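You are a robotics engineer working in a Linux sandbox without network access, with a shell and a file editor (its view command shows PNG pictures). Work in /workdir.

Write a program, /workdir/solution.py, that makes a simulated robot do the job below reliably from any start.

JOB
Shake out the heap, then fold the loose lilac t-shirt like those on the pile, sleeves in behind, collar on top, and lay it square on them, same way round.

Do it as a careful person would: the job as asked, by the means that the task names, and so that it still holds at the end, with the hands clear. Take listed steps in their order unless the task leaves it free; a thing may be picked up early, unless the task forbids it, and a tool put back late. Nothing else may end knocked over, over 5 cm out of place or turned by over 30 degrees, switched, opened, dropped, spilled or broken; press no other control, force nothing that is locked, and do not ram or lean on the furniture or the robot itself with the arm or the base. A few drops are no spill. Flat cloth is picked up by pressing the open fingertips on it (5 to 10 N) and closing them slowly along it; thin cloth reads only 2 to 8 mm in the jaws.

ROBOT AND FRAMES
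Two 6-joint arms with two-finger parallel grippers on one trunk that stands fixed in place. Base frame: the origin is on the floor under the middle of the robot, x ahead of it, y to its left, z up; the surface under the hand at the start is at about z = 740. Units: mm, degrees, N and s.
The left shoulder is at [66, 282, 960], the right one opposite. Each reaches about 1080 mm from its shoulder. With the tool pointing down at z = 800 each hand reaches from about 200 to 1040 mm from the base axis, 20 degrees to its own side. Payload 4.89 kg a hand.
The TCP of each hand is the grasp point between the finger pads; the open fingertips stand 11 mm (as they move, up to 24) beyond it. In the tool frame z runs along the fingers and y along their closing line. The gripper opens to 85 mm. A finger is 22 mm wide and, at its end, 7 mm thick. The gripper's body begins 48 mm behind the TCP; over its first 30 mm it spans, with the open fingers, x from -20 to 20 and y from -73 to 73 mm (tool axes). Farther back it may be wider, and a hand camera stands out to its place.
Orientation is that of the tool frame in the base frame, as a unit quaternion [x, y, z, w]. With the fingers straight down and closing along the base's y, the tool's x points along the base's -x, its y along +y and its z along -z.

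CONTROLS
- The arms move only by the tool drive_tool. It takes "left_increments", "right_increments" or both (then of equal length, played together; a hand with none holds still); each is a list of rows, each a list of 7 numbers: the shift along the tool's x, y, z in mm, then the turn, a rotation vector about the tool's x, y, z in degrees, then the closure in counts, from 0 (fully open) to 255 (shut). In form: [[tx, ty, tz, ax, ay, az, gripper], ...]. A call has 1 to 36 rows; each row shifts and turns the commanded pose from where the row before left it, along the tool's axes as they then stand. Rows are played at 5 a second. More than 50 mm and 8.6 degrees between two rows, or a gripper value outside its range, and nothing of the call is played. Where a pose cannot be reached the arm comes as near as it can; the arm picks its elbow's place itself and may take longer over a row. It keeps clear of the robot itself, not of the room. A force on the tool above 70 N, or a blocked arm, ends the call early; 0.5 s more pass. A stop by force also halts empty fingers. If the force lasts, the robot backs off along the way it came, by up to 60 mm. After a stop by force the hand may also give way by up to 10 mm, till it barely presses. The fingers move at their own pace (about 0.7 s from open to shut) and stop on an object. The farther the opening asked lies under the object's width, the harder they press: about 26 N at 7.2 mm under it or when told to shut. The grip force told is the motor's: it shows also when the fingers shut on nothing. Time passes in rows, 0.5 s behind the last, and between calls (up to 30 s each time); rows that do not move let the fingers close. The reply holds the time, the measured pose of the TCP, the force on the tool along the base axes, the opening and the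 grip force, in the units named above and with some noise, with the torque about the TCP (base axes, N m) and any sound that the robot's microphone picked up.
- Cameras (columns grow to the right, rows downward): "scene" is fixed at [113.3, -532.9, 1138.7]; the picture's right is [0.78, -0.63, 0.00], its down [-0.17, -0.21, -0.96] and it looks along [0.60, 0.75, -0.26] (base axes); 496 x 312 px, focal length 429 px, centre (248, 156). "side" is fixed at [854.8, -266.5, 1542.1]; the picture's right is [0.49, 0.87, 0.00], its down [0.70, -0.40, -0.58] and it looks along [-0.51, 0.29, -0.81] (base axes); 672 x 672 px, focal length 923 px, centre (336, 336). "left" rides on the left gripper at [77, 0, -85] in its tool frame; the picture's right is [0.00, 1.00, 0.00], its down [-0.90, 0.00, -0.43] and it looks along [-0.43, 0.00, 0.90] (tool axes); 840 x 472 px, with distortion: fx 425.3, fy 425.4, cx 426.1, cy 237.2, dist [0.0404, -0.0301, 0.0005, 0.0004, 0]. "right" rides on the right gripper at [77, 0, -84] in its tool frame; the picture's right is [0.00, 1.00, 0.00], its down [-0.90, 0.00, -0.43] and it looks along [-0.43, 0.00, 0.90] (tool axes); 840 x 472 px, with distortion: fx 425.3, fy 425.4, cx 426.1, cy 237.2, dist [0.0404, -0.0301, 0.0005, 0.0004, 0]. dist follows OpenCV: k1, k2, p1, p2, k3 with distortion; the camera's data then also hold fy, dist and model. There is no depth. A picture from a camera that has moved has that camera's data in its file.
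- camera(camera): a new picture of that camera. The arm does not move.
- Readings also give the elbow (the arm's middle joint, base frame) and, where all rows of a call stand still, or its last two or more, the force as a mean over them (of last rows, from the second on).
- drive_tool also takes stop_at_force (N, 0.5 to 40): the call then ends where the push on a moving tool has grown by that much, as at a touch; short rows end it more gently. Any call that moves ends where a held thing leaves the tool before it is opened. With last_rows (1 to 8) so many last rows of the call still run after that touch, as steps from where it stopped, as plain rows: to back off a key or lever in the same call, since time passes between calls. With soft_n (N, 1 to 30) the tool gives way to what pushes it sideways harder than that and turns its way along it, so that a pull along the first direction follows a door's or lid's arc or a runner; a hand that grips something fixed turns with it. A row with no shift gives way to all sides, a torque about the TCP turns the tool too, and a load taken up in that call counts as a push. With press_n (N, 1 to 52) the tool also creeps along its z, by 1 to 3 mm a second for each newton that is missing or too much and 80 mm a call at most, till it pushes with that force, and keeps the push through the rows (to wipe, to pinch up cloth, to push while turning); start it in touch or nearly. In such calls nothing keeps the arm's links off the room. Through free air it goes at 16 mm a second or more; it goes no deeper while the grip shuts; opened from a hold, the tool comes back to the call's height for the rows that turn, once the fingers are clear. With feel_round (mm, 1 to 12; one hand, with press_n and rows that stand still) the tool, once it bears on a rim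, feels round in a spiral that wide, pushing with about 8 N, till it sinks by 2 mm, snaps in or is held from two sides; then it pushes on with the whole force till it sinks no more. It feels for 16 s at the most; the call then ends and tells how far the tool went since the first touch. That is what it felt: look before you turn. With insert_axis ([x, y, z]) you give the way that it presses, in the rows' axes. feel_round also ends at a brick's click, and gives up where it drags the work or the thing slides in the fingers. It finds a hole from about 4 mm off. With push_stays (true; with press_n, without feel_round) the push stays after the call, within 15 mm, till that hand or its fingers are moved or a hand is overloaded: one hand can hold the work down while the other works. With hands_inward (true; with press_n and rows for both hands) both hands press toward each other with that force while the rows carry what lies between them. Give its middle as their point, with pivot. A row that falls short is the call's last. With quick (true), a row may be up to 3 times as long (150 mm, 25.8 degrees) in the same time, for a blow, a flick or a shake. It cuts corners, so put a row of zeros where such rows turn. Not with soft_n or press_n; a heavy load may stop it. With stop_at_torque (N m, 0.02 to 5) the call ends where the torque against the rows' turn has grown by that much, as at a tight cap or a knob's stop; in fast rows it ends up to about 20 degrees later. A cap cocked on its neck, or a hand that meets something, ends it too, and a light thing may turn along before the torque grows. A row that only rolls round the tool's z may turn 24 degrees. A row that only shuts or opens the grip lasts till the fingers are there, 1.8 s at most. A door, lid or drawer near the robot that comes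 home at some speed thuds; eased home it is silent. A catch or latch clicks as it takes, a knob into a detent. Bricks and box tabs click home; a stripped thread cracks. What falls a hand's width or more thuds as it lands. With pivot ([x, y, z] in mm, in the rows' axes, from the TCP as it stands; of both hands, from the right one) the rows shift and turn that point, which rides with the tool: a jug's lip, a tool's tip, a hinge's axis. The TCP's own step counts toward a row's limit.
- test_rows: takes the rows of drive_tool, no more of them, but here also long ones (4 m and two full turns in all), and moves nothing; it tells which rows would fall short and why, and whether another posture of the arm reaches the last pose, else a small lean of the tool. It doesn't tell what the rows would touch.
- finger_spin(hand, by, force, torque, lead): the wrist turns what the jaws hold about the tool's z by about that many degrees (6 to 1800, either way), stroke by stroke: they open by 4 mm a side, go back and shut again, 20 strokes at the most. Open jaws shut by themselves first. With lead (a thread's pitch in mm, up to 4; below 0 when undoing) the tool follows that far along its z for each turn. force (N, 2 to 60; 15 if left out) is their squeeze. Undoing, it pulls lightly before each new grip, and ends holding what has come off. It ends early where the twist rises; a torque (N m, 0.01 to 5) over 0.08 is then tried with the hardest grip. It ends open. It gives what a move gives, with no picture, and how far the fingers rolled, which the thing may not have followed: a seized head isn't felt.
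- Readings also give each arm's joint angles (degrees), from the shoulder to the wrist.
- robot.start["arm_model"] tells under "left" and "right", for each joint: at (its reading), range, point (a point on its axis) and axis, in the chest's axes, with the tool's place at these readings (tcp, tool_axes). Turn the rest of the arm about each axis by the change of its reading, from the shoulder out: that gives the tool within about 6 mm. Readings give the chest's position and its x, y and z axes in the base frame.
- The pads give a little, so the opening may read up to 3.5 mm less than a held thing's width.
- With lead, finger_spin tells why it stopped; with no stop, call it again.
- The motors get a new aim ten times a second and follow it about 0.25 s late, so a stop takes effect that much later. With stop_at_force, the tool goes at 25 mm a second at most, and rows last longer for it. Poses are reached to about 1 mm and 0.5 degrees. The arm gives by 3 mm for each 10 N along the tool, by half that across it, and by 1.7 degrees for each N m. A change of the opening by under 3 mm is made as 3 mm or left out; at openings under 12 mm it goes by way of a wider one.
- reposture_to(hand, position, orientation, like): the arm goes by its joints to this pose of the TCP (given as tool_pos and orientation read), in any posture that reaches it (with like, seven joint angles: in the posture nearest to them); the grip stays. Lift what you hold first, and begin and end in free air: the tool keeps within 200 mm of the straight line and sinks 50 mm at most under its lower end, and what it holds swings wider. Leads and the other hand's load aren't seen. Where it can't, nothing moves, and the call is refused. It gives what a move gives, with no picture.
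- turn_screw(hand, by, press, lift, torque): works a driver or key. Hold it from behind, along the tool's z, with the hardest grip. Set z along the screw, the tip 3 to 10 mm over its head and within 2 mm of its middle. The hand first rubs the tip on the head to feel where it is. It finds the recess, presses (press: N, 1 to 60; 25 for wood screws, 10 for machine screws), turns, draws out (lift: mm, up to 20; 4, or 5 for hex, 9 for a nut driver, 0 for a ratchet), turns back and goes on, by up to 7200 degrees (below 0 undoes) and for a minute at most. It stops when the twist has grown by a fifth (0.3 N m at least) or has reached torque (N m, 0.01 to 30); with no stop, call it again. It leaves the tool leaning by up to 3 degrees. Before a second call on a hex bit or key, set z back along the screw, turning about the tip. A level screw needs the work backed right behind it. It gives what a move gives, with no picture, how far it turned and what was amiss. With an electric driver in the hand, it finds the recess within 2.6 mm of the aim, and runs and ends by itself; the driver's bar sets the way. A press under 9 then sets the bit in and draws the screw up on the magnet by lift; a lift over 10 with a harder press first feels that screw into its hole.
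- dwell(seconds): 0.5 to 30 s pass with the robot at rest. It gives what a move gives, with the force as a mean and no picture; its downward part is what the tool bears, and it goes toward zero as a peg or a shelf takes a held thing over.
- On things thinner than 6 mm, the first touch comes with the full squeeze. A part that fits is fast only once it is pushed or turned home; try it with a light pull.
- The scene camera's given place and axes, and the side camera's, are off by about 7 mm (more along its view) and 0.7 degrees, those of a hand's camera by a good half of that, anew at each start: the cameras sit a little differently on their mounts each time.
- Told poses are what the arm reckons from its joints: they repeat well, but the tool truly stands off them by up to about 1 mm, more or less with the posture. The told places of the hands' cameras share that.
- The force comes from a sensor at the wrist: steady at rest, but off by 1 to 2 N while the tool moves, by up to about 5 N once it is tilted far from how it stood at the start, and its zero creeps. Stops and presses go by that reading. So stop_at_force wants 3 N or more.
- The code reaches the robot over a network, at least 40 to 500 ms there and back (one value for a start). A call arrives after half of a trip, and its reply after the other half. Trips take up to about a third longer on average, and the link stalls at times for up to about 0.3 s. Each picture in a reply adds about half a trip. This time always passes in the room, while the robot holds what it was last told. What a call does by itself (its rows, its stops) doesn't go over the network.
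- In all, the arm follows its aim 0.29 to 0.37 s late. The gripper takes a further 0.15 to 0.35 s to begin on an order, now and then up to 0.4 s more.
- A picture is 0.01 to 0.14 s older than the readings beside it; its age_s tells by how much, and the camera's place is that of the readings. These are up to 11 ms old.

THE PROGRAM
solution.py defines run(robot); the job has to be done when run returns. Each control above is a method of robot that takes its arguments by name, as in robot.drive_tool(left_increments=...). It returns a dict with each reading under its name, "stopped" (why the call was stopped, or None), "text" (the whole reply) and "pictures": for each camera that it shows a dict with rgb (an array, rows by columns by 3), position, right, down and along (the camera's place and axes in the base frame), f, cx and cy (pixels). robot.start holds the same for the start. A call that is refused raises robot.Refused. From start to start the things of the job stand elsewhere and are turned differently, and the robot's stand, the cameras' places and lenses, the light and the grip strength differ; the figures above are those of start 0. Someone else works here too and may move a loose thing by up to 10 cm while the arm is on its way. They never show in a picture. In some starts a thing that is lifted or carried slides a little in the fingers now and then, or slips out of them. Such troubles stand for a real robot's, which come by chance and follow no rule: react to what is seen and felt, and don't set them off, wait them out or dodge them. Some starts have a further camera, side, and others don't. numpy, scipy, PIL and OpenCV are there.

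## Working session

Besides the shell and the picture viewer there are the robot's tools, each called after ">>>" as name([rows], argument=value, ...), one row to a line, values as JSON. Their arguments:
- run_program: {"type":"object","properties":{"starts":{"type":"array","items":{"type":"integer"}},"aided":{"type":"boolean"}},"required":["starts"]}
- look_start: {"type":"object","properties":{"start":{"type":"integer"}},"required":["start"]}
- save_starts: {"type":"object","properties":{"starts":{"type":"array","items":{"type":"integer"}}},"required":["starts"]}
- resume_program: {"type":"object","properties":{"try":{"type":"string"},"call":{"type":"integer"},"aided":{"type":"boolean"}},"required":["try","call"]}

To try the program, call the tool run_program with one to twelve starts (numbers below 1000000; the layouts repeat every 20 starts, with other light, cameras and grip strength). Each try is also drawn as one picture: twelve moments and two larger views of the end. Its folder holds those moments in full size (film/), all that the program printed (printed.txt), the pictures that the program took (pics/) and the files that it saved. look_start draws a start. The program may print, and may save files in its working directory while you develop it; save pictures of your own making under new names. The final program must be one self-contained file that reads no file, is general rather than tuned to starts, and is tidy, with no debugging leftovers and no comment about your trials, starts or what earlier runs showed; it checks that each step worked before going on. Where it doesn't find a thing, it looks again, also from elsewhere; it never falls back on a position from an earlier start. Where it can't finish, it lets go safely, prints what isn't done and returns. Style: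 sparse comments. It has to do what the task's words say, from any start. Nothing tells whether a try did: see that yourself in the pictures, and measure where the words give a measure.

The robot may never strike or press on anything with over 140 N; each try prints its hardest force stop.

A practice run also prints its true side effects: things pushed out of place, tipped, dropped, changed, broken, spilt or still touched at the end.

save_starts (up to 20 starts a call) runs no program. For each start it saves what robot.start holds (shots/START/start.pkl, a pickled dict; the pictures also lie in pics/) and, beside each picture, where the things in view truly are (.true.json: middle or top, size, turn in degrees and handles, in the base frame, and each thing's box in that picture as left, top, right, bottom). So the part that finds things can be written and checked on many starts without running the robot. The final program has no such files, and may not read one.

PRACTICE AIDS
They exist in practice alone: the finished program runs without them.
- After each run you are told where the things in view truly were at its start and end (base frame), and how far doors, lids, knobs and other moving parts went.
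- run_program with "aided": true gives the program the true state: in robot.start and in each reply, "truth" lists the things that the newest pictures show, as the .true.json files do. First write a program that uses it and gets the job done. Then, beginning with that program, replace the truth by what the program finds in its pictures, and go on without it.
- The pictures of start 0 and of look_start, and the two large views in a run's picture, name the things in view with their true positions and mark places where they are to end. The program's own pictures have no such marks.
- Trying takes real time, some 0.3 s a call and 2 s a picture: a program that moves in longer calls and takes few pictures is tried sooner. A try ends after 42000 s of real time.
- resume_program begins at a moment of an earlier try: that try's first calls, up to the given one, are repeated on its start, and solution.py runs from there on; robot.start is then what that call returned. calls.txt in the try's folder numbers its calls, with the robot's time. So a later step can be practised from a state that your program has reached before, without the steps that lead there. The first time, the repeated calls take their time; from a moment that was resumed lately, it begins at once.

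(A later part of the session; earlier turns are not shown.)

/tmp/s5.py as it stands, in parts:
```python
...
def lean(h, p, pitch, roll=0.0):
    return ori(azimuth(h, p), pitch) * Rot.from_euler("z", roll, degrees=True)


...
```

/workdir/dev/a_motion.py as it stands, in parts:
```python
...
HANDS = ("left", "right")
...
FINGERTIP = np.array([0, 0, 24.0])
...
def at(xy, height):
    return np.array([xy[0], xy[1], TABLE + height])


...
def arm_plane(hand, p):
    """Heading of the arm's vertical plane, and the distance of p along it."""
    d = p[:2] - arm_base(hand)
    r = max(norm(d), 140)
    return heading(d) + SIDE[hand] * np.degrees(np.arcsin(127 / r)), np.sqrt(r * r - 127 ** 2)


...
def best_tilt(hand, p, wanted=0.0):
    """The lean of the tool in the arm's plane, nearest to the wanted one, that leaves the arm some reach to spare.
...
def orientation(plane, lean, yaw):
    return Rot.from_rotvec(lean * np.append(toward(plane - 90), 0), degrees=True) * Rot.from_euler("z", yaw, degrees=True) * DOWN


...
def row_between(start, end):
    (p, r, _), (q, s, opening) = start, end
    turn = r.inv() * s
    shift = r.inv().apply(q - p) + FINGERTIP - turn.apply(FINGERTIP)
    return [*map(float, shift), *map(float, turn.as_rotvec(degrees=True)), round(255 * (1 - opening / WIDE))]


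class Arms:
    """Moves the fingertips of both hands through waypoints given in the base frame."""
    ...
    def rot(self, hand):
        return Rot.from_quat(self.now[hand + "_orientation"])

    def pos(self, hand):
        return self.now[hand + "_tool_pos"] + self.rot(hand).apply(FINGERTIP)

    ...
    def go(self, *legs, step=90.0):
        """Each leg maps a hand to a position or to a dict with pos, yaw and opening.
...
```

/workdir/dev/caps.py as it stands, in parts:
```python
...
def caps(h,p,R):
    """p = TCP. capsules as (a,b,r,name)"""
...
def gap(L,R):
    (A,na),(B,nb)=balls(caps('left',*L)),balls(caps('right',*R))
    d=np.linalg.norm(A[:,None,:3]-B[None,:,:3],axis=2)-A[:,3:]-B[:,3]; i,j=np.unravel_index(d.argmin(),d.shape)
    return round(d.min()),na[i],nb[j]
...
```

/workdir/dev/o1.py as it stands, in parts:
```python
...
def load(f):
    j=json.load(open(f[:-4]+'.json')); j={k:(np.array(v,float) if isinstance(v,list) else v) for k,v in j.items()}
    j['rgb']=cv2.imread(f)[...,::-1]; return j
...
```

```bash
cd /workdir; cat dev/mock.py dev/g1.py dev/st.py dev/go.py
```

```text
"""Local stand-in for the robot (development only)."""
import numpy as np, cv2, pickle, json, glob, os, time, copy
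from scipy.spatial.transform import Rotation as Rot
from cloth import Cloth, raster, POLY
from lib import project, rays
HANDS=('left','right'); SIDE={'left':1,'right':-1}
NEAR={k:245 for k in range(20)}; NEAR.update({k:295 for k in (2,7,12,15,17,18,19)}); NEAR[16]=395
EDGE={k:(-420 if k in (2,7,12,15,16,18,19) else -470) for k in range(20)}
def ext(gap): return np.interp(gap,[0,25,39,52,64,85],[24.5,24.5,23,21,18.4,11.5])
def arm(h,p,R):
    """joint points and what is wrong"""
    b=np.array([60,420*SIDE[h],960.]); z=R[:,2]; w=p-242*z; d=w-b; r=np.hypot(*d[:2])
    if r<140: return None,'too near'
    a=np.arctan2(d[1],d[0])+SIDE[h]*np.arcsin(127/r); u=np.array([np.cos(a),np.sin(a),0]); n=np.array([-u[1],u[0],0])
    e=np.cross(z,n); s=np.linalg.norm(e)
    if s<0.2: return None,'wrist singular'
    e/=s; w2=w-100*e; w1=w2+SIDE[h]*127*n; x,y=(w1-b)@u,w1[2]-960; D=np.hypot(x,y)
    if D>816: return None,'joint 3 at its end by %.0f'%(D-816)
    if D<120: return None,'joint 3 folded'
    t=np.arctan2(y,x)+np.arccos((425**2+D*D-392**2)/(2*425*D)); el=b+425*(np.cos(t)*u+[0,0,np.sin(t)])
    q6=np.degrees(np.arctan2(np.cross(-e,R[:,0])@z,-e@R[:,0]))
    P=dict(b=b,el=el,w1=w1,w2=w2,w=w,p=p,cam=p+R@[77,0,-85],n=n,R=R,q=np.array([np.degrees(a),90-np.degrees(t),np.degrees(np.arccos((D*D-425**2-392**2)/(2*425*392))),q6]))
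    if abs(q6)>171: return P,'joint 6 at its end'
    if np.hypot(*d[:2])<268 and w[2]<1150: return P,"the arm would meet the robot's body"
    return P,None
def balls(h,P):
    out=[]; off=-SIDE[h]*137*P['n']
    for a,b,r in ((P['b']+off,P['el']+off,55),(P['el'],P['w1'],45),(P['w1'],P['w2'],45),(P['w2'],P['w'],45),(P['w'],P['p']-P['R'][:,2]*85,41),(P['p']-P['R'][:,2]*60+P['R'][:,1]*42,P['p']-P['R'][:,2]*60-P['R'][:,1]*42,21),(P['p']-P['R'][:,2]*30,P['p'],14),(P['cam'],P['cam'],27)):
        for t in np.linspace(0,1,1+int(np.linalg.norm(b-a)/25)): out.append([*(a+(b-a)*t),r])
    return np.array(out)
def pile_of(k):
    for f in glob.glob(f'/workdir/shots/{k}/pics/*.true.json'):
        for t in json.load(open(f))['things']:
            if t['name'].startswith('folded') and t['centre'][2]>760: return np.array(t['centre'][:2]),np.radians(t['yaw']+90)
def heap(c,seed,W):
    f=f'/workdir/dev/heaps/{seed}.npy'
    if os.path.exists(f): return np.load(f)
    os.makedirs('/workdir/dev/heaps',exist_ok=True)
    r=np.random.RandomState(seed); W=np.array([-900,2000,-2000,5000,5000,1,0.]); c.x=np.ascontiguousarray(c.uv-[0,340,0]+[1000,0,742])
    for k in range(2):
        pins=np.array([r.randint(c.n)]); p=c.x[pins].copy(); top=np.array([[1000,0,1560.]])
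        for i in range(300): c.advance(W,pins,p+(top-p)*min(1,i/220))
        ph=r.rand()*6
        for i in range(420): c.advance(W,pins,top+[40*np.sin(i/30+ph)*min(1,i/50),40*np.cos(i/41+ph)*min(1,i/50),-i*1.75])
        for i in range(150): c.advance(W,np.zeros(0,int),np.zeros((0,3)))
    x=c.x-[*c.x[:,:2].mean(0),0]; np.save(f,x); return x
class Refused(Exception): pass
class Robot:
    Refused=Refused
    def __init__(s,seed,out=None,flat=None,slip=0.0,**kw):
        k=seed%20; s.k=k; s.out=out; s.rng=np.random.RandomState(seed); s.slip=slip
        if out: os.makedirs(out,exist_ok=True); [os.remove(f) for f in glob.glob(out+'/*.jpg')]
        st=pickle.load(open(f'/workdir/shots/{k}/start.pkl','rb')); s.st=st
        s.pc,s.pa=pile_of(k); s.near,s.edge=NEAR[k],EDGE[k]
        s.W=np.array([s.near,s.near+748,s.edge,*s.pc,np.cos(s.pa),np.sin(s.pa)],float)
        s.c=c=Cloth(**kw)
        if flat is None:
            x=heap(c,seed%200,s.W); c.x=np.ascontiguousarray(x+[s.near+270,-20,0])
        else:
            hem,ang,up=flat; a=np.radians(ang); u=np.array([np.cos(a),np.sin(a),0]); v=np.array([u[1],-u[0],0])*(1 if up else -1)
            c.x=np.ascontiguousarray(np.r_[hem,742]+c.uv[:,1:2]*u+c.uv[:,:1]*v); c.x[c.x[:,1]<s.edge+8,2]=763
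        c.v[:]=0
        T=c.T.reshape(-1,3)//3; e1,e2=c.uv[T[:,1]]-c.uv[T[:,0]],c.uv[T[:,2]]-c.uv[T[:,0]]; assert (np.cross(e1,e2)[:,2]>0).all()
        s.cmd={h:(np.array(st[h+'_tool_pos'],float),Rot.from_quat(st[h+'_orientation'])) for h in HANDS}
        s.f1={h:np.r_[s.cmd[h][0],s.cmd[h][1].as_matrix().ravel()] for h in HANDS}; s.f2=copy.deepcopy(s.f1); s.f3=copy.deepcopy(s.f1)
        s.gap={h:85. for h in HANDS}; s.want=dict(s.gap); s.pin={h:None for h in HANDS}; s.F={h:np.zeros(3) for h in HANDS}
        s.t=0; s.awake=0; s.calm=0; s.n=0; s.warn=[]; s.said=set()
        s.err={h:(s.rng.randn(3)*2.2,Rot.from_rotvec(s.rng.randn(3)*np.radians(0.22))) for h in HANDS}
        s.cast={h:np.exp(s.rng.randn(3)*0.03) for h in HANDS}; s.ray={}
        s.tex=cv2.imread('/workdir/dev/piletex.png')[...,::-1].astype(np.float32)
        s.run(1.0); s.t=0
        s.start=s.reply(None); s.start['arm_model']=st['arm_model']; s.start['pictures']={}
    def pose(s,h):
        f=s.f3[h]; U,_,V=np.linalg.svd(f[3:].reshape(3,3)); return f[:3],U@V
    def ground(s,p):
        d=p[:2]-s.pc; a,b=d@[np.cos(s.pa),np.sin(s.pa)],d@[-np.sin(s.pa),np.cos(s.pa)]
        if abs(a)<183 and abs(b)<143: return 779
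        if p[0]<160: return 800
        return 0 if p[0]<s.near else 760 if p[1]<s.edge else 740
    def note(s,m):
        key=(s.n,m[:18])
        if key not in s.said: s.said.add(key); s.warn.append(m); print('   !! call',s.n,m)
    def run(s,T,aim=None):
        dt=0.005; c=s.c
        for i in range(int(round(T/dt))):
            pins=[];goal=[];cnt={}
            for h in HANDS:
                a=aim[h][0]+(aim[h][1]-aim[h][0])*(i+1)*dt/T if aim and h in aim else np.r_[s.cmd[h][0],s.cmd[h][1].as_matrix().ravel()] if i==0 or aim is None and 0 else s.hold[h]
                if i==0:
                    s.hold=getattr(s,'hold',{}); s.hold[h]=a
                k=dt/0.06; s.f1[h]+=(a-s.f1[h])*k; s.f2[h]+=(s.f1[h]-s.f2[h])*k; s.f3[h]+=(s.f2[h]-s.f3[h])*k
                g0=s.gap[h]; s.gap[h]=g=g0+np.clip(s.want[h]-g0,-120*dt,120*dt)
                p=s.f3[h][:3]; R=s.f3[h][3:].reshape(3,3)
                if g<g0 and s.pin[h] is None and g0>12 and p[2]<930 and not getattr(s,'tried'+h,0):
                    setattr(s,'tried'+h,1)
                    tip=p+R[:,2]*ext(g0); L=(c.x-tip)@R; ax=R[:,1]; side=np.cross(ax,[0,0,1]); side/=np.linalg.norm(side); L[:,0]=(c.x-tip)@side
                    m=(np.abs(L[:,0])<13)&(np.abs(L[:,1])<g0/2+6)&(c.x[:,2]-tip[2]>-14)&(c.x[:,2]-tip[2]<35)
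                    if m.any():
                        L=(c.x[m]-p)@R; L2=L.copy(); L2[:,1]*=3/(g0/2+6); L2[:,2]-=np.maximum(0,min(g0/2,np.abs(L[:,1]).max())-np.abs(L[:,1]))*0.8
                        L2[:,2]+=24.5-ext(g0); s.pin[h]=[np.nonzero(m)[0],L,L2,g0]
                if g>=g0: setattr(s,'tried'+h,0)
                if s.pin[h] is not None:
                    if g>g0 and g>10: s.pin[h]=None
                    elif s.slip and p[2]>900 and s.rng.rand()<s.slip*dt: s.pin[h]=None; print('   (slip)',h); s.slipped=h
                    else:
                        idx,L,L2,gs=s.pin[h]; t=1-g/gs; pins.append(idx); goal.append(p+(L+(L2-L)*t)@R.T); cnt[h]=len(idx)
            s.t+=dt
            if pins: s.calm=0
            if s.calm<60:
                s.awake+=dt
                f=c.advance(s.W,np.concatenate(pins) if pins else np.zeros(0,int),np.concatenate(goal) if pins else np.zeros((0,3))); o=0
                for h in cnt: s.F[h]+=(f[o:o+cnt[h]].sum(0)-s.F[h])*0.05; o+=cnt[h]
                if not pins: s.calm+=1 if np.percentile(np.abs(c.v),99.5)<25 else 0.1
            for h in HANDS:
                if h not in cnt: s.F[h]*=0.9
    def truth(s):
        x=s.c.x[s.c.key].round()
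        return [dict(name='lilac t-shirt',own_corners=x[:4].tolist(),neck=x[4].tolist(),lies_open=0,top_z=s.c.x[:,2].max()),dict(name='folded lilac t-shirt',centre=[*s.pc,769],yaw=np.degrees(s.pa)-90)]
    def reply(s,stop,press=None):
        r=dict(stopped=stop,text=stop or '',clock=round(s.t,1),pictures={},truth=s.truth()); r['chest position']=[0,0,960.]
        for h in HANDS:
            p,R=s.pose(h); r[h+'_tool_pos']=p.round(1).tolist(); r[h+'_orientation']=Rot.from_matrix(R).as_quat().round(3).tolist()
            r[h+'_grasp_force']=26.0*(s.want[h]==0)
            r[h+'_finger_gap']=round(max(s.gap[h],3.2 if s.pin[h] is not None else 0),1)
            r[h+'_contact_force']=(s.F[h]+s.rng.randn(3)*0.35+R[:,2]*[3,0,0]*1+[0,5*SIDE[h]*-1*(1+R[2,2]),0]-(R[:,2]*press if press and p[2]<900 else 0)).round(1).tolist()
        return r
    def drive_tool(s,left_increments=None,right_increments=None,quick=False,press_n=None,**kw):
        s.n+=1; inc={h:np.array(v,float) for h,v in zip(HANDS,(left_increments,right_increments)) if v is not None}
        n={len(v) for v in inc.values()}; assert len(n)==1; n=n.pop(); k=3 if quick else 1
        for v in inc.values():
            if not 1<=n<=36 or np.linalg.norm(v[:,:3],axis=1).max()>50*k or np.linalg.norm(v[:,3:6],axis=1).max()>8.6*k or v[:,6].min()<0 or v[:,6].max()>255: s.note('REFUSED rows'); raise Refused('rows too long')
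        s.run(0.15); stop=None
        if press_n:
            for h in inc:
                p,r=s.cmd[h]; z=r.as_matrix()[:,2]; tip=p+z*ext(s.gap[h]); g=s.ground(tip)
                nearby=s.c.x[np.linalg.norm(s.c.x[:,:2]-tip[:2],axis=1)<25,2]; nearby=nearby[nearby<tip[2]+40]
                g+=2+(0.3*(nearby.max()-g) if len(nearby) else 0)+11*np.sqrt(max(0,1-z[2]**2))*0.5
                d=min(80,(g-tip[2])/z[2])
                if d>25: s.note('press travels %.0f'%d)
                s.cmd[h]=(p+z*d,r)
            s.run(0.3)
        for i in range(n):
            aim={};T=0.2;P={}
            for h in HANDS:
                p,r=s.cmd[h]
                if h in inc:
                    row=inc[h][i].copy(); row[2]+=(ext(s.want[h])-ext(85*(1-row[6]/255))) if press_n else 0; q,t=p+r.apply(row[:3]),r*Rot.from_rotvec(row[3:6],degrees=True); P[h],bad=arm(h,q,t.as_matrix())
                    if bad: s.note(f'{h} row {i+1} {bad} at {q.round()}'); stop=f'{h} hand out of reach, approached as far as the arm can: row {i+1} ({bad})'; q,t=p,r; P[h]=None
                    else:
                        P0=arm(h,p,r.as_matrix())[0]
                        if P0: T=max(T,np.abs(P[h]['q']-P0['q']).max()/150)
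                    aim[h]=(np.r_[p,r.as_matrix().ravel()],np.r_[q,t.as_matrix().ravel()]); s.cmd[h]=(q,t); s.want[h]=85*(1-row[6]/255)
                if P.get(h) is None: P[h]=arm(h,s.cmd[h][0],s.cmd[h][1].as_matrix())[0]
            if all(np.abs(v[i,:6]).max()<1e-6 for v in inc.values()): T=max(T,*[abs(s.want[h]-s.gap[h])/120+0.3*(s.want[h]!=s.gap[h]) for h in inc])
            if all(P.values()):
                A,B=balls('left',P['left']),balls('right',P['right'])
                d=(np.linalg.norm(A[:,None,:3]-B[None,:,:3],axis=2)-A[:,3:]-B[:,3]).min()
                if d<15: s.note('arms near each other %.0f'%d)
                for h,b in (('left',A),('right',B)):
                    low=min(q[2]-q[3]-s.ground(q) for q in b[b[:,2]<900]) if (b[:,2]<900).any() else 99
                    if low<3: s.note(f'{h} body hits the table {low:.0f}')
                    if (b[:,0]+b[:,3]).max()>s.near+745: s.note(f'{h} hits the wall')
                    p,r=s.cmd[h]; tip=p+r.apply([0,0,ext(s.want[h])])
                    if tip[2]<s.ground(tip)-4: s.note(f'{h} fingertip under the table {tip.round()}')
            s.slipped=None; s.run(round(T/0.005)*0.005,aim)
            if s.slipped: stop=f'stopped in row {i+1} ({s.slipped} hand): the held thing left the tool'
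            if getattr(s,'fine',0) and i%s.fine==0: s.close()
            if stop: break
        s.run(0.6); s.snap()
        return s.reply(stop,press_n)
    def dwell(s,seconds): s.n+=1; s.run(seconds); return s.reply(None)
    def close(s):
        if s.calm>=60: return
        c=(s.c.x.max(0)+s.c.x.min(0))/2; a=np.array([.55,.75,-.37]); a/=np.linalg.norm(a); r=np.cross(a,[0,0,1]); r/=np.linalg.norm(r)
        pic=dict(position=c-a*1500,along=a,right=r,down=np.cross(a,r),f=560.,cx=110.,cy=110.)
        im=s.render(pic,220,220,'close')
        for h in HANDS:
            p,R=s.pose(h); uv=project(pic,np.array([p+R[:,2]*20,p-R[:,2]*120])).astype(int); cv2.line(im,tuple(uv[0]),tuple(uv[1]),(0,0,0),2)
        cv2.putText(im,'%d t%.1f'%(s.n,s.t),(3,14),0,0.45,(255,255,0)); s.frames=getattr(s,'frames',[])+[im]
    def sheet(s,f,cols=8):
        fr=s.frames+[s.frames[0]*0]*(-len(s.frames)%cols); cv2.imwrite(f,np.vstack([np.hstack(fr[i:i+cols]) for i in range(0,len(fr),cols)])[...,::-1])
    def snap(s):
        if s.out and s.calm<60:
            pic=dict(position=np.array([-350,-350,2200.]),along=np.array([.6,0,-.8]),right=np.array([0,-1.,0]),down=np.array([-.8,0,-.6]),f=430.,cx=290.,cy=215.)
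            im=s.render(pic,420,330,'film')
            for h in HANDS:
                p,R=s.pose(h); uv=project(pic,np.array([p+R[:,2]*20,p-R[:,2]*120])).astype(int); cv2.line(im,tuple(uv[0]),tuple(uv[1]),(0,0,0),3)
            cv2.putText(im,'%d t%.0f'%(s.n,s.t),(3,14),0,0.5,(255,255,0)); cv2.imwrite(f'{s.out}/{s.n:03d}.jpg',im[...,::-1])
    def render(s,pic,w,h,key):
        if key not in s.ray:
            u,v=np.meshgrid(np.arange(w),np.arange(h)); q=dict(pic,right=np.array([1.,0,0]),down=np.array([0,1.,0]),along=np.array([0,0,1.]))
            s.ray[key]=rays(q,np.stack([u,v],-1).reshape(-1,2)).reshape(h,w,3).astype(np.float32)
        D=s.ray[key]@np.array([pic['right'],pic['down'],pic['along']],np.float32); o=pic['position']
        im=np.zeros((h,w,3),np.float32)+[25,35,38]; Z=np.full((h,w),1e5)
        def plane(ax,val,test,col):
            t=(val-o[ax])/(D[...,ax]+1e-7)
            P=o+D*t[...,None]; m=(t>0)&(t<Z); m&=test(P); Z[m]=t[m]; im[m]=col(P[m]) if callable(col) else col
        plane(2,740,lambda P:(P[...,0]>s.near)&(P[...,1]>s.edge),[172,184,174])
        plane(2,760,lambda P:(P[...,0]>s.near-50)&(P[...,1]<s.edge),[100,150,105])
        plane(0,s.near+750,lambda P:P[...,2]>0,[62,82,72]); plane(1,915,lambda P:P[...,2]>0,[62,82,72])
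        u=np.array([np.cos(s.pa),np.sin(s.pa)]); v=np.array([-u[1],u[0]])
        def tex(P,sh):
            d=P[...,:2]-s.pc-sh; i=np.clip(220-d@u,0,439).astype(int); j=np.clip(180-d@v,0,359).astype(int); return s.tex[i,j]
        for z,sh,k in ((746,[5,0],.5),(756,[5,0],.8),(768,[0,0],.6),(774,[0,0],1)): plane(2,z,lambda P:tex(np.nan_to_num(P),sh)[...,0]>0,lambda P:tex(P,sh)*k)
        c=s.c; T=c.T.reshape(-1,3)//3; N=np.zeros_like(c.x); fn=np.cross(c.x[T[:,1]]-c.x[T[:,0]],c.x[T[:,2]]-c.x[T[:,0]])
        for k in range(3): np.add.at(N,T[:,k],fn)
        N/=np.linalg.norm(N,axis=1,keepdims=True)+1e-9
        P=np.ascontiguousarray(np.c_[project(pic,c.x),(c.x-o)@pic['along']]); A=np.ascontiguousarray(np.c_[c.uv[:,:2],0.68+0.32*np.abs(N[:,2])]); O=np.zeros((h,w,4)); Z0=Z.copy()
        raster(P,A,c.T,len(T),Z,O,w,h); m=Z<Z0; U,V,sh,q=O[m].T; front=q<0
        dep=np.where(front,100,42); e=np.hypot(U/88,(V-695)/dep); band=(e<1)&(np.hypot(U/66,(V-695)/(dep-24))>1)|(front&(e<1)&(V>660))
        sh=sh*np.where(band,0.92,1+0.03*np.sin(U/12.9*2*np.pi))*np.where(np.abs(e-1)<0.025,0.9,1)*np.where((np.abs(V-20)<1.5)|((V>380)&(np.abs(((np.abs(U)-268)*118-(V-392)*84)/145+15)<1.5))|((V>425)&(np.abs(np.abs(U)-228+(V-430)*0.11)<2)),0.88,1)
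        im[m]=sh[:,None]*[160,152,192]
        Zc=np.minimum(Z,3000).astype(np.float32); ao=np.clip(Zc-cv2.GaussianBlur(Zc,(0,0),3),0,14)/14; im*=(1-0.45*ao)[...,None]
        return np.clip(cv2.GaussianBlur(im,(0,0),0.6),0,255).astype(np.uint8)
    def camera(s,camera):
        h=camera; s.n+=1; s.run(0.25)
        if h not in HANDS: return dict(pictures={h:None},truth=s.truth(),stopped=None)
        p,R=s.pose(h); pic={k:v for k,v in s.st['pictures'][h].items() if k!='rgb'}
        pic.update(position=p+R@[77,0,-85],right=R@[0,1,0],down=R@[-.902,0,-.431],along=R@[-.431,0,.902])
        dp,dr=s.err[h]; E=R@dr.as_matrix()@R.T; true=dict(pic,position=pic['position']+R@dp,**{k:E@pic[k] for k in ('right','down','along')})
        im=s.render(true,840,472,h).astype(np.float32); g=s.gap[h]/2; e=ext(s.gap[h])
        def box(pts):
            pts=pts[(pts-true['position'])@true['along']>15]; uv=project(true,pts); uv=uv[(np.abs(uv)<3000).all(1)]
            if len(uv)>2: cv2.fillConvexPoly(im,cv2.convexHull(uv.astype(np.int32)),(18,20,19))
        for k in (-1,1):
            box(np.array([p+R@[x,k*y,z] for x in(-11,11) for y in(g,g+7) for z in(e,e-40)])); box(np.array([p+R@[x,k*y,z] for x in(-12,12) for y,z in((g+2,e-38),(g+20,e-38),(40,-70),(60,-70))]))
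        o='left' if h=='right' else 'right'; P=arm(o,*s.pose(o))[0]
        for b in (balls(o,P) if P else []):
            d=(b[:3]-true['position'])@true['along']
            if d>b[3] and np.linalg.norm(b[:3]-true['position'])<1.7*d: cv2.circle(im,tuple(project(true,b[None,:3])[0].astype(int)),int(425*b[3]/d),(70,75,75),-1)
        pic['rgb']=np.clip(im*s.cast[h]+s.rng.randn(472,840,1)*2,0,255).astype(np.uint8)
        if s.out: cv2.imwrite(f'{s.out}/c{s.n:03d}_{h}.jpg',pic['rgb'][...,::-1])
        return dict(pictures={h:pic},truth=s.truth(),stopped=None,text='')
    def top(s,f,c=None):
        c=c if c is not None else [s.near+375,80]
        pic=dict(position=np.array([*c,740+5000.]),along=np.array([0,0,-1.]),right=np.array([0,-1.,0]),down=np.array([-1.,0,0]),f=2500.,cx=330.,cy=210.)
        D=s.render(dict(pic,position=np.array([*c,740+2500.]),f=1250.),660,420,'top')
        if f: cv2.imwrite(f,D[...,::-1])
        return D
import sys, os, time
sys.path.insert(0,'/workdir/dev')
import mock, numpy as np
from go import load
seed=int(sys.argv[1]); up=int(sys.argv[2])
out=f'/tmp/mock/'+os.environ.get('O','a'); t=time.time()
near=mock.NEAR[seed%20]
pc,pa=mock.pile_of(seed%20); y=min(-60,pc[1]-200-352); print('pile',pc,np.degrees(pa),y)
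r=mock.Robot(seed,out,flat=((near+50,y),0,up)); os.chdir(out)
m=load('/workdir/dev/sol.py')
init=m.Job.__init__
def ini(self,robot):
    init(self,robot); self.middle=y
m.Job.__init__=ini
for a in sys.argv[3:]:
    k,v=a.split('='); setattr(m.Job,k,eval(v))
nt=m.Job.note; tops=[]
def note(self,*w):
    if w[0] in ('survey','inspect'): tops.append(r.top(None)[:,90:] if w[0]=='survey' else r.top(None)[:,:570])
    if w[0] not in ('pressed','pinched','taut','corners','survey'): nt(self,*w)
    if w[0]==os.environ.get('F'): r.fine=2
    if w[0]=='setback': raise m.Quit()
m.Job.note=note
m.run(r)
if os.environ.get('F'): r.sheet('/workdir/dev/m_%s.png'%os.environ['O'])
import cv2; cv2.imwrite('tops.png',np.hstack([cv2.resize(t,None,fx=.55,fy=.55,interpolation=cv2.INTER_AREA) for t in tops[1:]])[...,::-1]); r.top('end.png'); print('END',seed,'sim',round(r.t),'awake',round(r.awake),'real',round(time.time()-t),'warnings',len(r.warn))
import sys,cv2,numpy as np
ims=[cv2.imread(f'/tmp/mock/{k}/tops.png') for k in sys.argv[1:]]
W=max(i.shape[1] for i in ims)
cv2.imwrite('/workdir/dev/m.png',np.vstack([np.pad(i,((0,2),(0,W-i.shape[1]),(0,0))) for i in ims]))
import sys, importlib.util, time, os
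sys.path.insert(0,'/workdir/dev')
import mock, numpy as np
def load(f):
    sp=importlib.util.spec_from_file_location('sol',f); m=importlib.util.module_from_spec(sp); sp.loader.exec_module(m); return m
if __name__=='__main__':
    f=os.path.abspath(sys.argv[1])
    for seed in map(int,sys.argv[2:]):
        out=f'/tmp/mock/{seed}'; t=time.time(); r=mock.Robot(seed,out); os.chdir(out)
        load(f).run(r); r.top('end.png'); print('END',seed,'sim',round(r.t),'awake',round(r.awake),'real',round(time.time()-t),'warnings',len(r.warn))
```

```bash
cd /workdir/dev; cat > k1.py <<'E'
import sys; sys.path.insert(0,'/workdir/dev')
import numpy as np, caps
exec(open('/workdir/dev/a_motion.py').read())
def P(h,xy,z,lean,dplane=0):
    p=at(xy,z); pl=arm_plane(h,p)[0]+dplane; R=orientation(pl,lean,pl).as_matrix()
    return p-R@FINGERTIP,R
print('blocked case',caps.gap(P('left',(1043,212),124,33),P('right',(539,237),67,32)))
for near,sx in ((395,545),(295,440),(245,410)):
  for sy in (255,300):
    for hx in (sx+538,sx+500,sx+460):
        p=at((hx,205),0); l0=best_tilt('left',p)[0]
        print(near,(sx,sy),hx,'min lean',l0,[ (l,lr,caps.gap(P('left',(hx,205),0,l),P('right',(sx,sy),0,lr))[0],caps.gap(P('left',(hx,205),0,l),P('right',(sx,sy),45,lr))[0]) for l in (l0,40) for lr in (32,40)])
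E
python3 k1.py
```

```text
blocked case (44, 'elbow', 'w3')
395 (545, 255) 1083 min lean 38.5 [(np.float64(38.5), 32, 2, -19), (np.float64(38.5), 40, 35, 8), (40, 32, 3, -17), (40, 40, 37, 10)]
395 (545, 255) 1045 min lean 31.5 [(np.float64(31.5), 32, 27, 3), (np.float64(31.5), 40, 63, 36), (40, 32, 32, 7), (40, 40, 69, 41)]
395 (545, 255) 1005 min lean 20.0 [(np.float64(20.0), 32, 42, 12), (np.float64(20.0), 40, 78, 48), (40, 32, 62, 28), (40, 40, 95, 63)]
395 (545, 300) 1083 min lean 38.5 [(np.float64(38.5), 32, -33, -56), (np.float64(38.5), 40, 5, -24), (40, 32, -32, -54), (40, 40, 7, -22)]
395 (545, 300) 1045 min lean 31.5 [(np.float64(31.5), 32, -1, -33), (np.float64(31.5), 40, 36, 5), (40, 32, 7, -28), (40, 40, 41, 10)]
395 (545, 300) 1005 min lean 20.0 [(np.float64(20.0), 32, 19, -19), (np.float64(20.0), 40, 51, 18), (40, 32, 43, 2), (40, 40, 71, 36)]
295 (440, 255) 978 min lean 13.0 [(np.float64(13.0), 32, 50, 30), (np.float64(13.0), 40, 82, 59), (40, 32, 68, 44), (40, 40, 97, 74)]
295 (440, 255) 940 min lean 4.5 [(np.float64(4.5), 32, 54, 33), (np.float64(4.5), 40, 85, 62), (40, 32, 81, 55), (40, 40, 109, 84)]
295 (440, 255) 900 min lean 0.0 [(np.float64(0.0), 32, 67, 42), (np.float64(0.0), 40, 97, 73), (40, 32, 94, 66), (40, 40, 120, 94)]
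295 (440, 300) 978 min lean 13.0 [(np.float64(13.0), 32, 18, -7), (np.float64(13.0), 40, 49, 24), (40, 32, 40, 9), (40, 40, 68, 40)]
295 (440, 300) 940 min lean 4.5 [(np.float64(4.5), 32, 23, -5), (np.float64(4.5), 40, 53, 27), (40, 32, 56, 24), (40, 40, 82, 52)]
295 (440, 300) 900 min lean 0.0 [(np.float64(0.0), 32, 40, 8), (np.float64(0.0), 40, 68, 39), (40, 32, 72, 39), (40, 40, 95, 64)]
245 (410, 255) 948 min lean 6.5 [(np.float64(6.5), 32, 53, 34), (np.float64(6.5), 40, 85, 62), (40, 32, 74, 50), (40, 40, 104, 81)]
245 (410, 255) 910 min lean 0.0 [(np.float64(0.0), 32, 59, 38), (np.float64(0.0), 40, 90, 67), (40, 32, 85, 59), (40, 40, 113, 88)]
245 (410, 255) 870 min lean 0.0 [(np.float64(0.0), 32, 79, 54), (np.float64(0.0), 40, 108, 84), (40, 32, 95, 69), (40, 40, 121, 96)]
245 (410, 300) 948 min lean 6.5 [(np.float64(6.5), 32, 20, -4), (np.float64(6.5), 40, 52, 27), (40, 32, 46, 16), (40, 40, 74, 47)]
245 (410, 300) 910 min lean 0.0 [(np.float64(0.0), 32, 28, 1), (np.float64(0.0), 40, 59, 33), (40, 32, 59, 28), (40, 40, 85, 56)]
245 (410, 300) 870 min lean 0.0 [(np.float64(0.0), 32, 53, 22), (np.float64(0.0), 40, 80, 51), (40, 32, 72, 40), (40, 40, 95, 66)]
```

```bash
cd /workdir/dev; cat > k2.py <<'E'


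def run(robot):
    a = Arms(robot)
    def st(tag):
        print(tag, 't%.0f' % a.now['clock'], 'L', a.pos('left').round(), 'R', a.pos('right').round(), 'el', a.now['left_elbow'], a.now['stopped'], '|', [l for l in a.now['text'].split('\n') if 'reach' in l or 'short' in l], flush=True)
        print('  POSE', [a.now[h + k] for h in HANDS for k in ('_tool_pos', '_orientation')])
    def want(h, xy, z):
        return dict(pos=at(xy, z), yaw=arm_plane(h, at(xy, z))[0], opening=42)
    first = True
    for sx, sy, lr in ((530, 255, 32), (530, 255, 40), (530, 300, 40), (430, 255, 32), (430, 300, 32), (430, 300, 40), (430, 340, 40)):
        a.lean = {'left': 0, 'right': lr}
        a.go({'left': want('left', (620, 620), 420)})
        if first:
            a.go({'right': want('right', (430, -50), 300)}, {'right': want('right', (430, 100), 150)})
        a.go({'right': want('right', (sx, sy), 55)}, {'right': want('right', (sx, sy), 25)})
        st('in %s' % [sx, sy, lr])
        for hx, l in ((sx + 440, 40), (sx + 490, 40), (sx + 530, 40), (sx + 490, 0), (sx + 530, 0)):
            a.lean['left'] = l
            a.go({'left': want('left', (hx, 400), 200)})
            if first:
                t = robot.test_rows(left_increments=[row_between((a.pos('left'), a.rot('left'), 42), (at((1080, 150), 10), a.rot('left'), 42))])
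                print('TEST', t.get('text'))
            left = a.go({'left': want('left', (hx, 205), 160)}, {'left': want('left', (hx, 205), 25)}, step=48)
            st('  hem %s %s' % ([hx, l], 'BLOCKED' if left else 'ok'))
            if left:
                r = a.go({'left': dict(pos=a.pos('left') + [-40, 150, 100])}, step=48)
                st('     escape %s' % ('FAILED' if r else 'ok'))
                if r:
                    r = a.go({'right': dict(pos=a.pos('right') + [-60, -100, 0]), 'stiff': True}, step=48)
                    st('     escape right %s' % ('FAILED' if r else 'ok'))
                    a.go({'left': want('left', (hx, 400), 200)})
                    a.go({'right': want('right', (sx, sy), 25)})
        first = False
E
cat a_motion.py k2.py > ../solution.py; python3 - <<'E'
import json,glob
for k in range(20):
    for f in glob.glob(f'/workdir/shots/{k}/pics/*.true.json'):
        T=json.load(open(f))['things']
        print(k,[(t['name'],[round(c) for c in t['centre']]) for t in T if 'centre' in t]);break
E
```

```text
0 [('lilac t-shirt', [500, 52, 784]), ('folded lilac t-shirt', [497, 445, 769]), ('folded lilac t-shirt', [513, 444, 749])]
1 [('lilac t-shirt', [500, 52, 784]), ('folded lilac t-shirt', [536, 338, 769]), ('folded lilac t-shirt', [550, 351, 749])]
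2 [('lilac t-shirt', [566, 57, 784]), ('folded lilac t-shirt', [636, 452, 769]), ('folded lilac t-shirt', [648, 464, 749])]
3 [('lilac t-shirt', [500, 52, 784]), ('folded lilac t-shirt', [579, 478, 769]), ('folded lilac t-shirt', [592, 486, 749])]
4 [('lilac t-shirt', [500, 53, 784]), ('folded lilac t-shirt', [520, 510, 769]), ('folded lilac t-shirt', [537, 514, 749])]
5 [('lilac t-shirt', [500, 52, 784]), ('folded lilac t-shirt', [484, 405, 769]), ('folded lilac t-shirt', [499, 415, 749])]
6 [('lilac t-shirt', [500, 53, 784]), ('folded lilac t-shirt', [549, 405, 769]), ('folded lilac t-shirt', [565, 409, 749])]
7 [('lilac t-shirt', [566, 57, 784]), ('folded lilac t-shirt', [581, 535, 769]), ('folded lilac t-shirt', [597, 542, 749])]
8 [('lilac t-shirt', [500, 53, 784]), ('folded lilac t-shirt', [490, 422, 769]), ('folded lilac t-shirt', [507, 419, 749])]
9 [('lilac t-shirt', [500, 53, 784]), ('folded lilac t-shirt', [531, 342, 769]), ('folded lilac t-shirt', [546, 347, 749])]
10 [('lilac t-shirt', [500, 53, 784]), ('folded lilac t-shirt', [511, 352, 769]), ('folded lilac t-shirt', [528, 353, 749])]
11 [('lilac t-shirt', [500, 53, 784]), ('folded lilac t-shirt', [505, 368, 769]), ('folded lilac t-shirt', [522, 367, 749])]
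12 [('lilac t-shirt', [566, 57, 784]), ('folded lilac t-shirt', [652, 387, 769]), ('folded lilac t-shirt', [669, 392, 749])]
13 [('lilac t-shirt', [500, 52, 784]), ('folded lilac t-shirt', [513, 499, 769]), ('folded lilac t-shirt', [530, 503, 749])]
14 [('lilac t-shirt', [500, 52, 784]), ('folded lilac t-shirt', [564, 515, 769]), ('folded lilac t-shirt', [578, 522, 749])]
15 [('lilac t-shirt', [566, 57, 784]), ('folded lilac t-shirt', [557, 509, 769]), ('folded lilac t-shirt', [573, 516, 749])]
16 [('lilac t-shirt', [666, 57, 784]), ('folded lilac t-shirt', [711, 471, 769]), ('folded lilac t-shirt', [725, 486, 749])]
17 [('lilac t-shirt', [550, 52, 784]), ('folded lilac t-shirt', [541, 475, 769]), ('folded lilac t-shirt', [558, 476, 749])]
18 [('lilac t-shirt', [566, 57, 784]), ('folded lilac t-shirt', [638, 449, 769]), ('folded lilac t-shirt', [652, 463, 749])]
19 [('lilac t-shirt', [566, 57, 784]), ('folded lilac t-shirt', [544, 487, 769]), ('folded lilac t-shirt', [559, 489, 749])]
```

>>> run_program(starts=[16], aided=true)

```text
start 16: the program ran to its end; ended at 182 s after 90 calls; force stops 0; side effects: none; picture: runs/012_start16/film.png
truly, at the start (base frame, mm): lilac t-shirt middle [666.0, 57.0, 784.0], its own corners (two of the hem, then the upper outer ends) [[760.0, 65.0, 744.0], [656.0, 39.0, 742.0], [747.0, 183.0, 752.0], [735.0, -2.0, 741.0]], the middle of its top edge [557.0, 89.0, 745.0], 12% lying open; folded lilac t-shirt middle [711.0, 471.0, 769.0], turned -82.0 degrees; folded lilac t-shirt middle [725.0, 486.0, 749.0], turned -84.0 degrees
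truly, at the end (base frame, mm): lilac t-shirt middle [666.0, 57.0, 784.0], its own corners (two of the hem, then the upper outer ends) [[760.0, 65.0, 744.0], [656.0, 39.0, 742.0], [747.0, 183.0, 752.0], [735.0, -2.0, 741.0]], the middle of its top edge [557.0, 89.0, 745.0], 12% lying open; folded lilac t-shirt middle [711.0, 471.0, 769.0], turned -82.0 degrees; folded lilac t-shirt middle [725.0, 486.0, 749.0], turned -84.0 degrees
5.] el [139.8, 463.0, 1375.0] None | []
  POSE [[619.2, 620.1, 1184.2], [-0.276, 0.961, 0.001, -0.001], [421.4, 287.4, 783.9], [-0.426, 0.838, 0.156, 0.302]]
  hem [870, 40] ok t134 L [872. 205. 765.] R [430. 300. 765.] el [399.1, 380.1, 1214.0] None | []
  POSE [[856.4, 206.9, 783.1], [0.05, 0.937, -0.016, 0.344], [421.5, 287.3, 783.8], [-0.426, 0.838, 0.156, 0.302]]
  hem [920, 40] ok t140 L [919. 206. 765.] R [431. 300. 765.] el [416.0, 381.0, 1189.0] None | []
  POSE [[904.0, 207.4, 783.5], [0.047, 0.939, -0.017, 0.34], [421.6, 287.5, 783.6], [-0.426, 0.838, 0.156, 0.302]]
  hem [960, 40] ok t146 L [960. 206. 766.] R [430. 300. 765.] el [430.9, 380.9, 1163.9] None | []
  POSE [[944.2, 207.5, 784.4], [0.044, 0.939, -0.015, 0.341], [421.5, 287.4, 783.7], [-0.426, 0.838, 0.156, 0.302]]
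  hem [920, 0] ok t150 L [919. 204. 765.] R [430. 300. 765.] el [449.1, 376.1, 1125.0] None | []
  POSE [[918.7, 204.5, 789.1], [0.051, 0.999, 0.0, 0.008], [421.4, 287.5, 783.7], [-0.426, 0.838, 0.156, 0.302]]
  hem [960, 0] ok t153 L [961. 205. 764.] R [430. 300. 765.] el [454.2, 378.1, 1114.0] None | []
  POSE [[957.0, 204.9, 787.6], [0.048, 0.995, -0.003, 0.082], [421.4, 287.6, 783.8], [-0.426, 0.838, 0.156, 0.302]]
in [430, 340, 40] t158 L [ 620.  619. 1159.] R [429. 340. 764.] el [138.9, 461.8, 1375.0] None | []
  POSE [[619.5, 619.4, 1183.3], [-0.276, 0.961, 0.0, 0.001], [420.7, 327.6, 782.8], [-0.438, 0.832, 0.157, 0.303]]
  hem [870, 40] ok t162 L [871. 206. 764.] R [430. 340. 764.] el [399.1, 381.0, 1213.9] None | []
  POSE [[855.6, 207.6, 782.8], [0.052, 0.937, -0.018, 0.344], [421.2, 327.0, 782.6], [-0.437, 0.832, 0.157, 0.303]]
  hem [920, 40] ok t168 L [920. 206. 766.] R [430. 340. 764.] el [415.9, 381.2, 1189.0] None | []
  POSE [[904.5, 207.8, 784.2], [0.048, 0.938, -0.018, 0.342], [421.2, 327.2, 782.4], [-0.437, 0.832, 0.157, 0.303]]
  hem [960, 40] ok t173 L [960. 207. 766.] R [430. 340. 765.] el [431.1, 381.1, 1164.2] None | []
  POSE [[944.4, 208.1, 784.0], [0.047, 0.939, -0.015, 0.342], [421.2, 327.1, 783.4], [-0.437, 0.832, 0.157, 0.303]]
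  hem [920, 0] ok t178 L [920. 205. 765.] R [430. 340. 765.] el [448.9, 376.9, 1126.0] None | []
  POSE [[919.7, 204.8, 788.5], [0.051, 0.999, 0.0, 0.01], [421.1, 327.2, 783.2], [-0.437, 0.832, 0.157, 0.303]]
  hem [960, 0] ok t182 L [960. 204. 765.] R [430. 340. 765.] el [453.0, 377.9, 1114.9] None | []
  POSE [[955.8, 204.0, 788.6], [0.048, 0.996, -0.005, 0.081], [421.1, 327.3, 783.1], [-0.437, 0.832, 0.157, 0.303]]
```

```bash
cd /workdir/dev; cat > k3.py <<'E'
import caps, numpy as np, sys
from scipy.spatial.transform import Rotation as Rot
L=open(sys.argv[1]).read().split('\n')
for i,l in enumerate(L):
    if l.startswith('TEST'): print(l[:300], L[i+1][:200] if not L[i+1].startswith('  hem') else '')
    if l.startswith('  POSE'):
        p=eval(l[7:]); print(L[i-1][:200].replace('the commanded pose is now the measured one',''), caps.gap((np.array(p[0]),Rot.from_quat(p[1]).as_matrix()),(np.array(p[2]),Rot.from_quat(p[3]).as_matrix())))
E
python3 k3.py ../runs/012_start16/printed.txt
```

```text
in [530, 255, 32] t5 L [ 620.  620. 1161.] R [531. 256. 765.] el [140.0, 463.0, 1374.9] None | [] (203, 'sh', 'w2')
TEST left hand would fall short: row 1 (row 1: the arm would meet the other arm; short by 111.0 mm and 0.0 degrees; no clear posture reaches the last pose from here) 
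  hem [970, 40] ok t10 L [971. 205. 765.] R [531. 256. 765.] el [434.9, 380.9, 1155.9] None | [] (80, 'elbow', 'w3')
TEST left hand would fall short: row 1 (row 1: the arm would meet the other arm; short by 124.0 mm and 0.0 degrees; no clear posture reaches the last pose from here) 
  hem [1020, 40] ok t14 L [1021.  205.  766.] R [531. 256. 765.] el [453.9, 380.0, 1115.0] None | [] (47, 'elbow', 'w3')
TEST left hand would fall short: row 1 (row 1: the arm would meet the other arm; short by 138.0 mm and 0.0 degrees; no clear posture reaches the last pose from here) 
  hem [1060, 40] ok t17 L [1060.  204.  844.] R [531. 256. 765.] el [454.9, 381.1, 1112.8] None | ['left hand out of reach, approached as far as the arm can: row 7 (row 7: the arm would meet the other (47, 'elbow', 'w3')
TEST left hand would fall short: row 1 (row 1: the arm would meet the other arm; short by 158.0 mm and 0.0 degrees; no clear posture reaches the last pose from here) 
  hem [1020, 0] ok t23 L [1019.  206.  805.] R [531. 256. 765.] el [452.9, 380.9, 1116.0] None | ['left hand out of reach, approached as far as the arm can: row 8 (row 8: the arm would meet the other  (49, 'elbow', 'w3')
TEST left hand would fall short: row 1 (row 1: the arm would meet the other arm; short by 150.0 mm and 0.0 degrees; no clear posture reaches the last pose from here) 
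  hem [1060, 0] ok t27 L [1061.  205.  854.] R [531. 255. 766.] el [455.0, 381.0, 1112.9] None | ['left hand out of reach, approached as far as the arm can: row 7 (row 7: the arm would meet the other  (46, 'elbow', 'w3')
in [530, 255, 40] t30 L [ 621.  621. 1159.] R [531. 255. 765.] el [141.1, 463.0, 1375.0] None | [] (204, 'sh', 'w2')
  hem [970, 40] ok t35 L [971. 204. 766.] R [531. 254. 765.] el [435.1, 379.9, 1155.9] None | [] (104, 'upper', 'w3')
  hem [1020, 40] ok t39 L [1019.  204.  764.] R [531. 255. 765.] el [454.0, 379.8, 1114.1] None | [] (78, 'upper', 'w3')
  hem [1060, 40] ok t42 L [1060.  204.  763.] R [531. 255. 765.] el [469.1, 380.1, 1069.0] None | [] (56, 'elbow', 'w3')
  hem [1020, 0] ok t46 L [1020.  205.  765.] R [531. 255. 765.] el [460.9, 380.0, 1093.8] None | [] (67, 'upper', 'w3')
  hem [1060, 0] ok t50 L [1062.  204.  765.] R [531. 254. 765.] el [469.9, 380.0, 1064.1] None | [] (53, 'elbow', 'w2')
in [530, 300, 40] t54 L [ 621.  620. 1161.] R [530. 300. 766.] el [141.1, 463.1, 1375.2] None | [] (185, 'sh', 'w2')
  hem [970, 40] ok t60 L [970. 204. 765.] R [530. 300. 765.] el [435.1, 380.1, 1156.0] None | [] (82, 'upper', 'w3')
  hem [1020, 40] ok t64 L [1020.  204.  765.] R [530. 300. 765.] el [454.0, 380.0, 1115.0] None | [] (51, 'upper', 'w3')
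  hem [1060, 40] ok t69 L [1061.  206.  823.] R [530. 300. 765.] el [459.1, 381.0, 1101.0] None | ['left hand out of reach, approached as far as the arm can: row 7 (row 7: the arm would meet the other (43, 'upper', 'w3')
  hem [1020, 0] ok t74 L [1021.  205.  782.] R [530. 300. 765.] el [457.9, 380.1, 1103.0] None | ['left hand out of reach, approached as far as the arm can: row 8 (row 8: the arm would meet the other  (43, 'upper', 'w3')
  hem [1060, 0] ok t78 L [1060.  204.  830.] R [530. 300. 765.] el [459.0, 380.9, 1101.1] None | ['left hand out of reach, approached as far as the arm can: row 7 (row 7: the arm would meet the other  (43, 'upper', 'w3')
in [430, 255, 32] t82 L [ 620.  620. 1159.] R [430. 255. 765.] el [140.1, 463.3, 1374.9] None | [] (144, 'sh', 'w2')
  hem [870, 40] ok t88 L [870. 205. 765.] R [430. 255. 765.] el [398.0, 380.2, 1214.8] None | [] (94, 'upper', 'w3')
  hem [920, 40] ok t92 L [921. 204. 764.] R [430. 255. 765.] el [417.0, 379.1, 1188.0] None | [] (78, 'upper', 'w3')
  hem [960, 40] ok t95 L [961. 205. 764.] R [430. 255. 765.] el [432.2, 378.9, 1161.1] None | [] (65, 'upper', 'w3')
  hem [920, 0] ok t99 L [920. 205. 765.] R [430. 255. 765.] el [449.1, 376.1, 1125.1] None | [] (47, 'upper', 'w3')
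  hem [960, 0] ok t103 L [960. 205. 764.] R [430. 255. 765.] el [452.9, 378.0, 1115.0] None | [] (44, 'upper', 'w3')
in [430, 300, 32] t107 L [ 619.  619. 1161.] R [429. 300. 765.] el [138.0, 462.1, 1375.9] None | [] (121, 'sh', 'w2')
  hem [870, 40] ok t111 L [871. 205. 765.] R [429. 300. 765.] el [398.1, 380.0, 1215.0] None | [] (71, 'upper', 'w3')
  hem [920, 40] ok t115 L [922. 203. 765.] R [429. 300. 765.] el [416.9, 378.9, 1187.0] None | [] (51, 'upper', 'w3')
  hem [960, 40] ok t119 L [961. 204. 765.] R [429. 300. 765.] el [432.0, 379.2, 1162.0] None | [] (36, 'upper', 'w3')
  hem [920, 0] ok t123 L [919. 205. 765.] R [429. 300. 765.] el [449.1, 376.9, 1125.9] None | [] (14, 'upper', 'w3')
  hem [960, 0] ok t127 L [960. 204. 765.] R [429. 300. 765.] el [452.9, 377.1, 1115.1] None | [] (10, 'upper', 'w3')
in [430, 300, 40] t130 L [ 619.  620. 1160.] R [430. 300. 765.] el [139.8, 463.0, 1375.0] None | [] (124, 'sh', 'w2')
  hem [870, 40] ok t134 L [872. 205. 765.] R [430. 300. 765.] el [399.1, 380.1, 1214.0] None | [] (93, 'upper', 'w3')
  hem [920, 40] ok t140 L [919. 206. 765.] R [431. 300. 765.] el [416.0, 381.0, 1189.0] None | [] (79, 'upper', 'w3')
  hem [960, 40] ok t146 L [960. 206. 766.] R [430. 300. 765.] el [430.9, 380.9, 1163.9] None | [] (66, 'upper', 'w3')
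  hem [920, 0] ok t150 L [919. 204. 765.] R [430. 300. 765.] el [449.1, 376.1, 1125.0] None | [] (45, 'upper', 'w3')
  hem [960, 0] ok t153 L [961. 205. 764.] R [430. 300. 765.] el [454.2, 378.1, 1114.0] None | [] (40, 'upper', 'w3')
in [430, 340, 40] t158 L [ 620.  619. 1159.] R [429. 340. 764.] el [138.9, 461.8, 1375.0] None | [] (105, 'sh', 'w2')
  hem [870, 40] ok t162 L [871. 206. 764.] R [430. 340. 764.] el [399.1, 381.0, 1213.9] None | [] (75, 'upper', 'w3')
  hem [920, 40] ok t168 L [920. 206. 766.] R [430. 340. 764.] el [415.9, 381.2, 1189.0] None | [] (59, 'upper', 'w3')
  hem [960, 40] ok t173 L [960. 207. 766.] R [430. 340. 765.] el [431.1, 381.1, 1164.2] None | [] (43, 'upper', 'w3')
  hem [920, 0] ok t178 L [920. 205. 765.] R [430. 340. 765.] el [448.9, 376.9, 1126.0] None | [] (20, 'upper', 'w3')
  hem [960, 0] ok t182 L [960. 204. 765.] R [430. 340. 765.] el [453.0, 377.9, 1114.9] None | [] (14, 'upper', 'w3')
```

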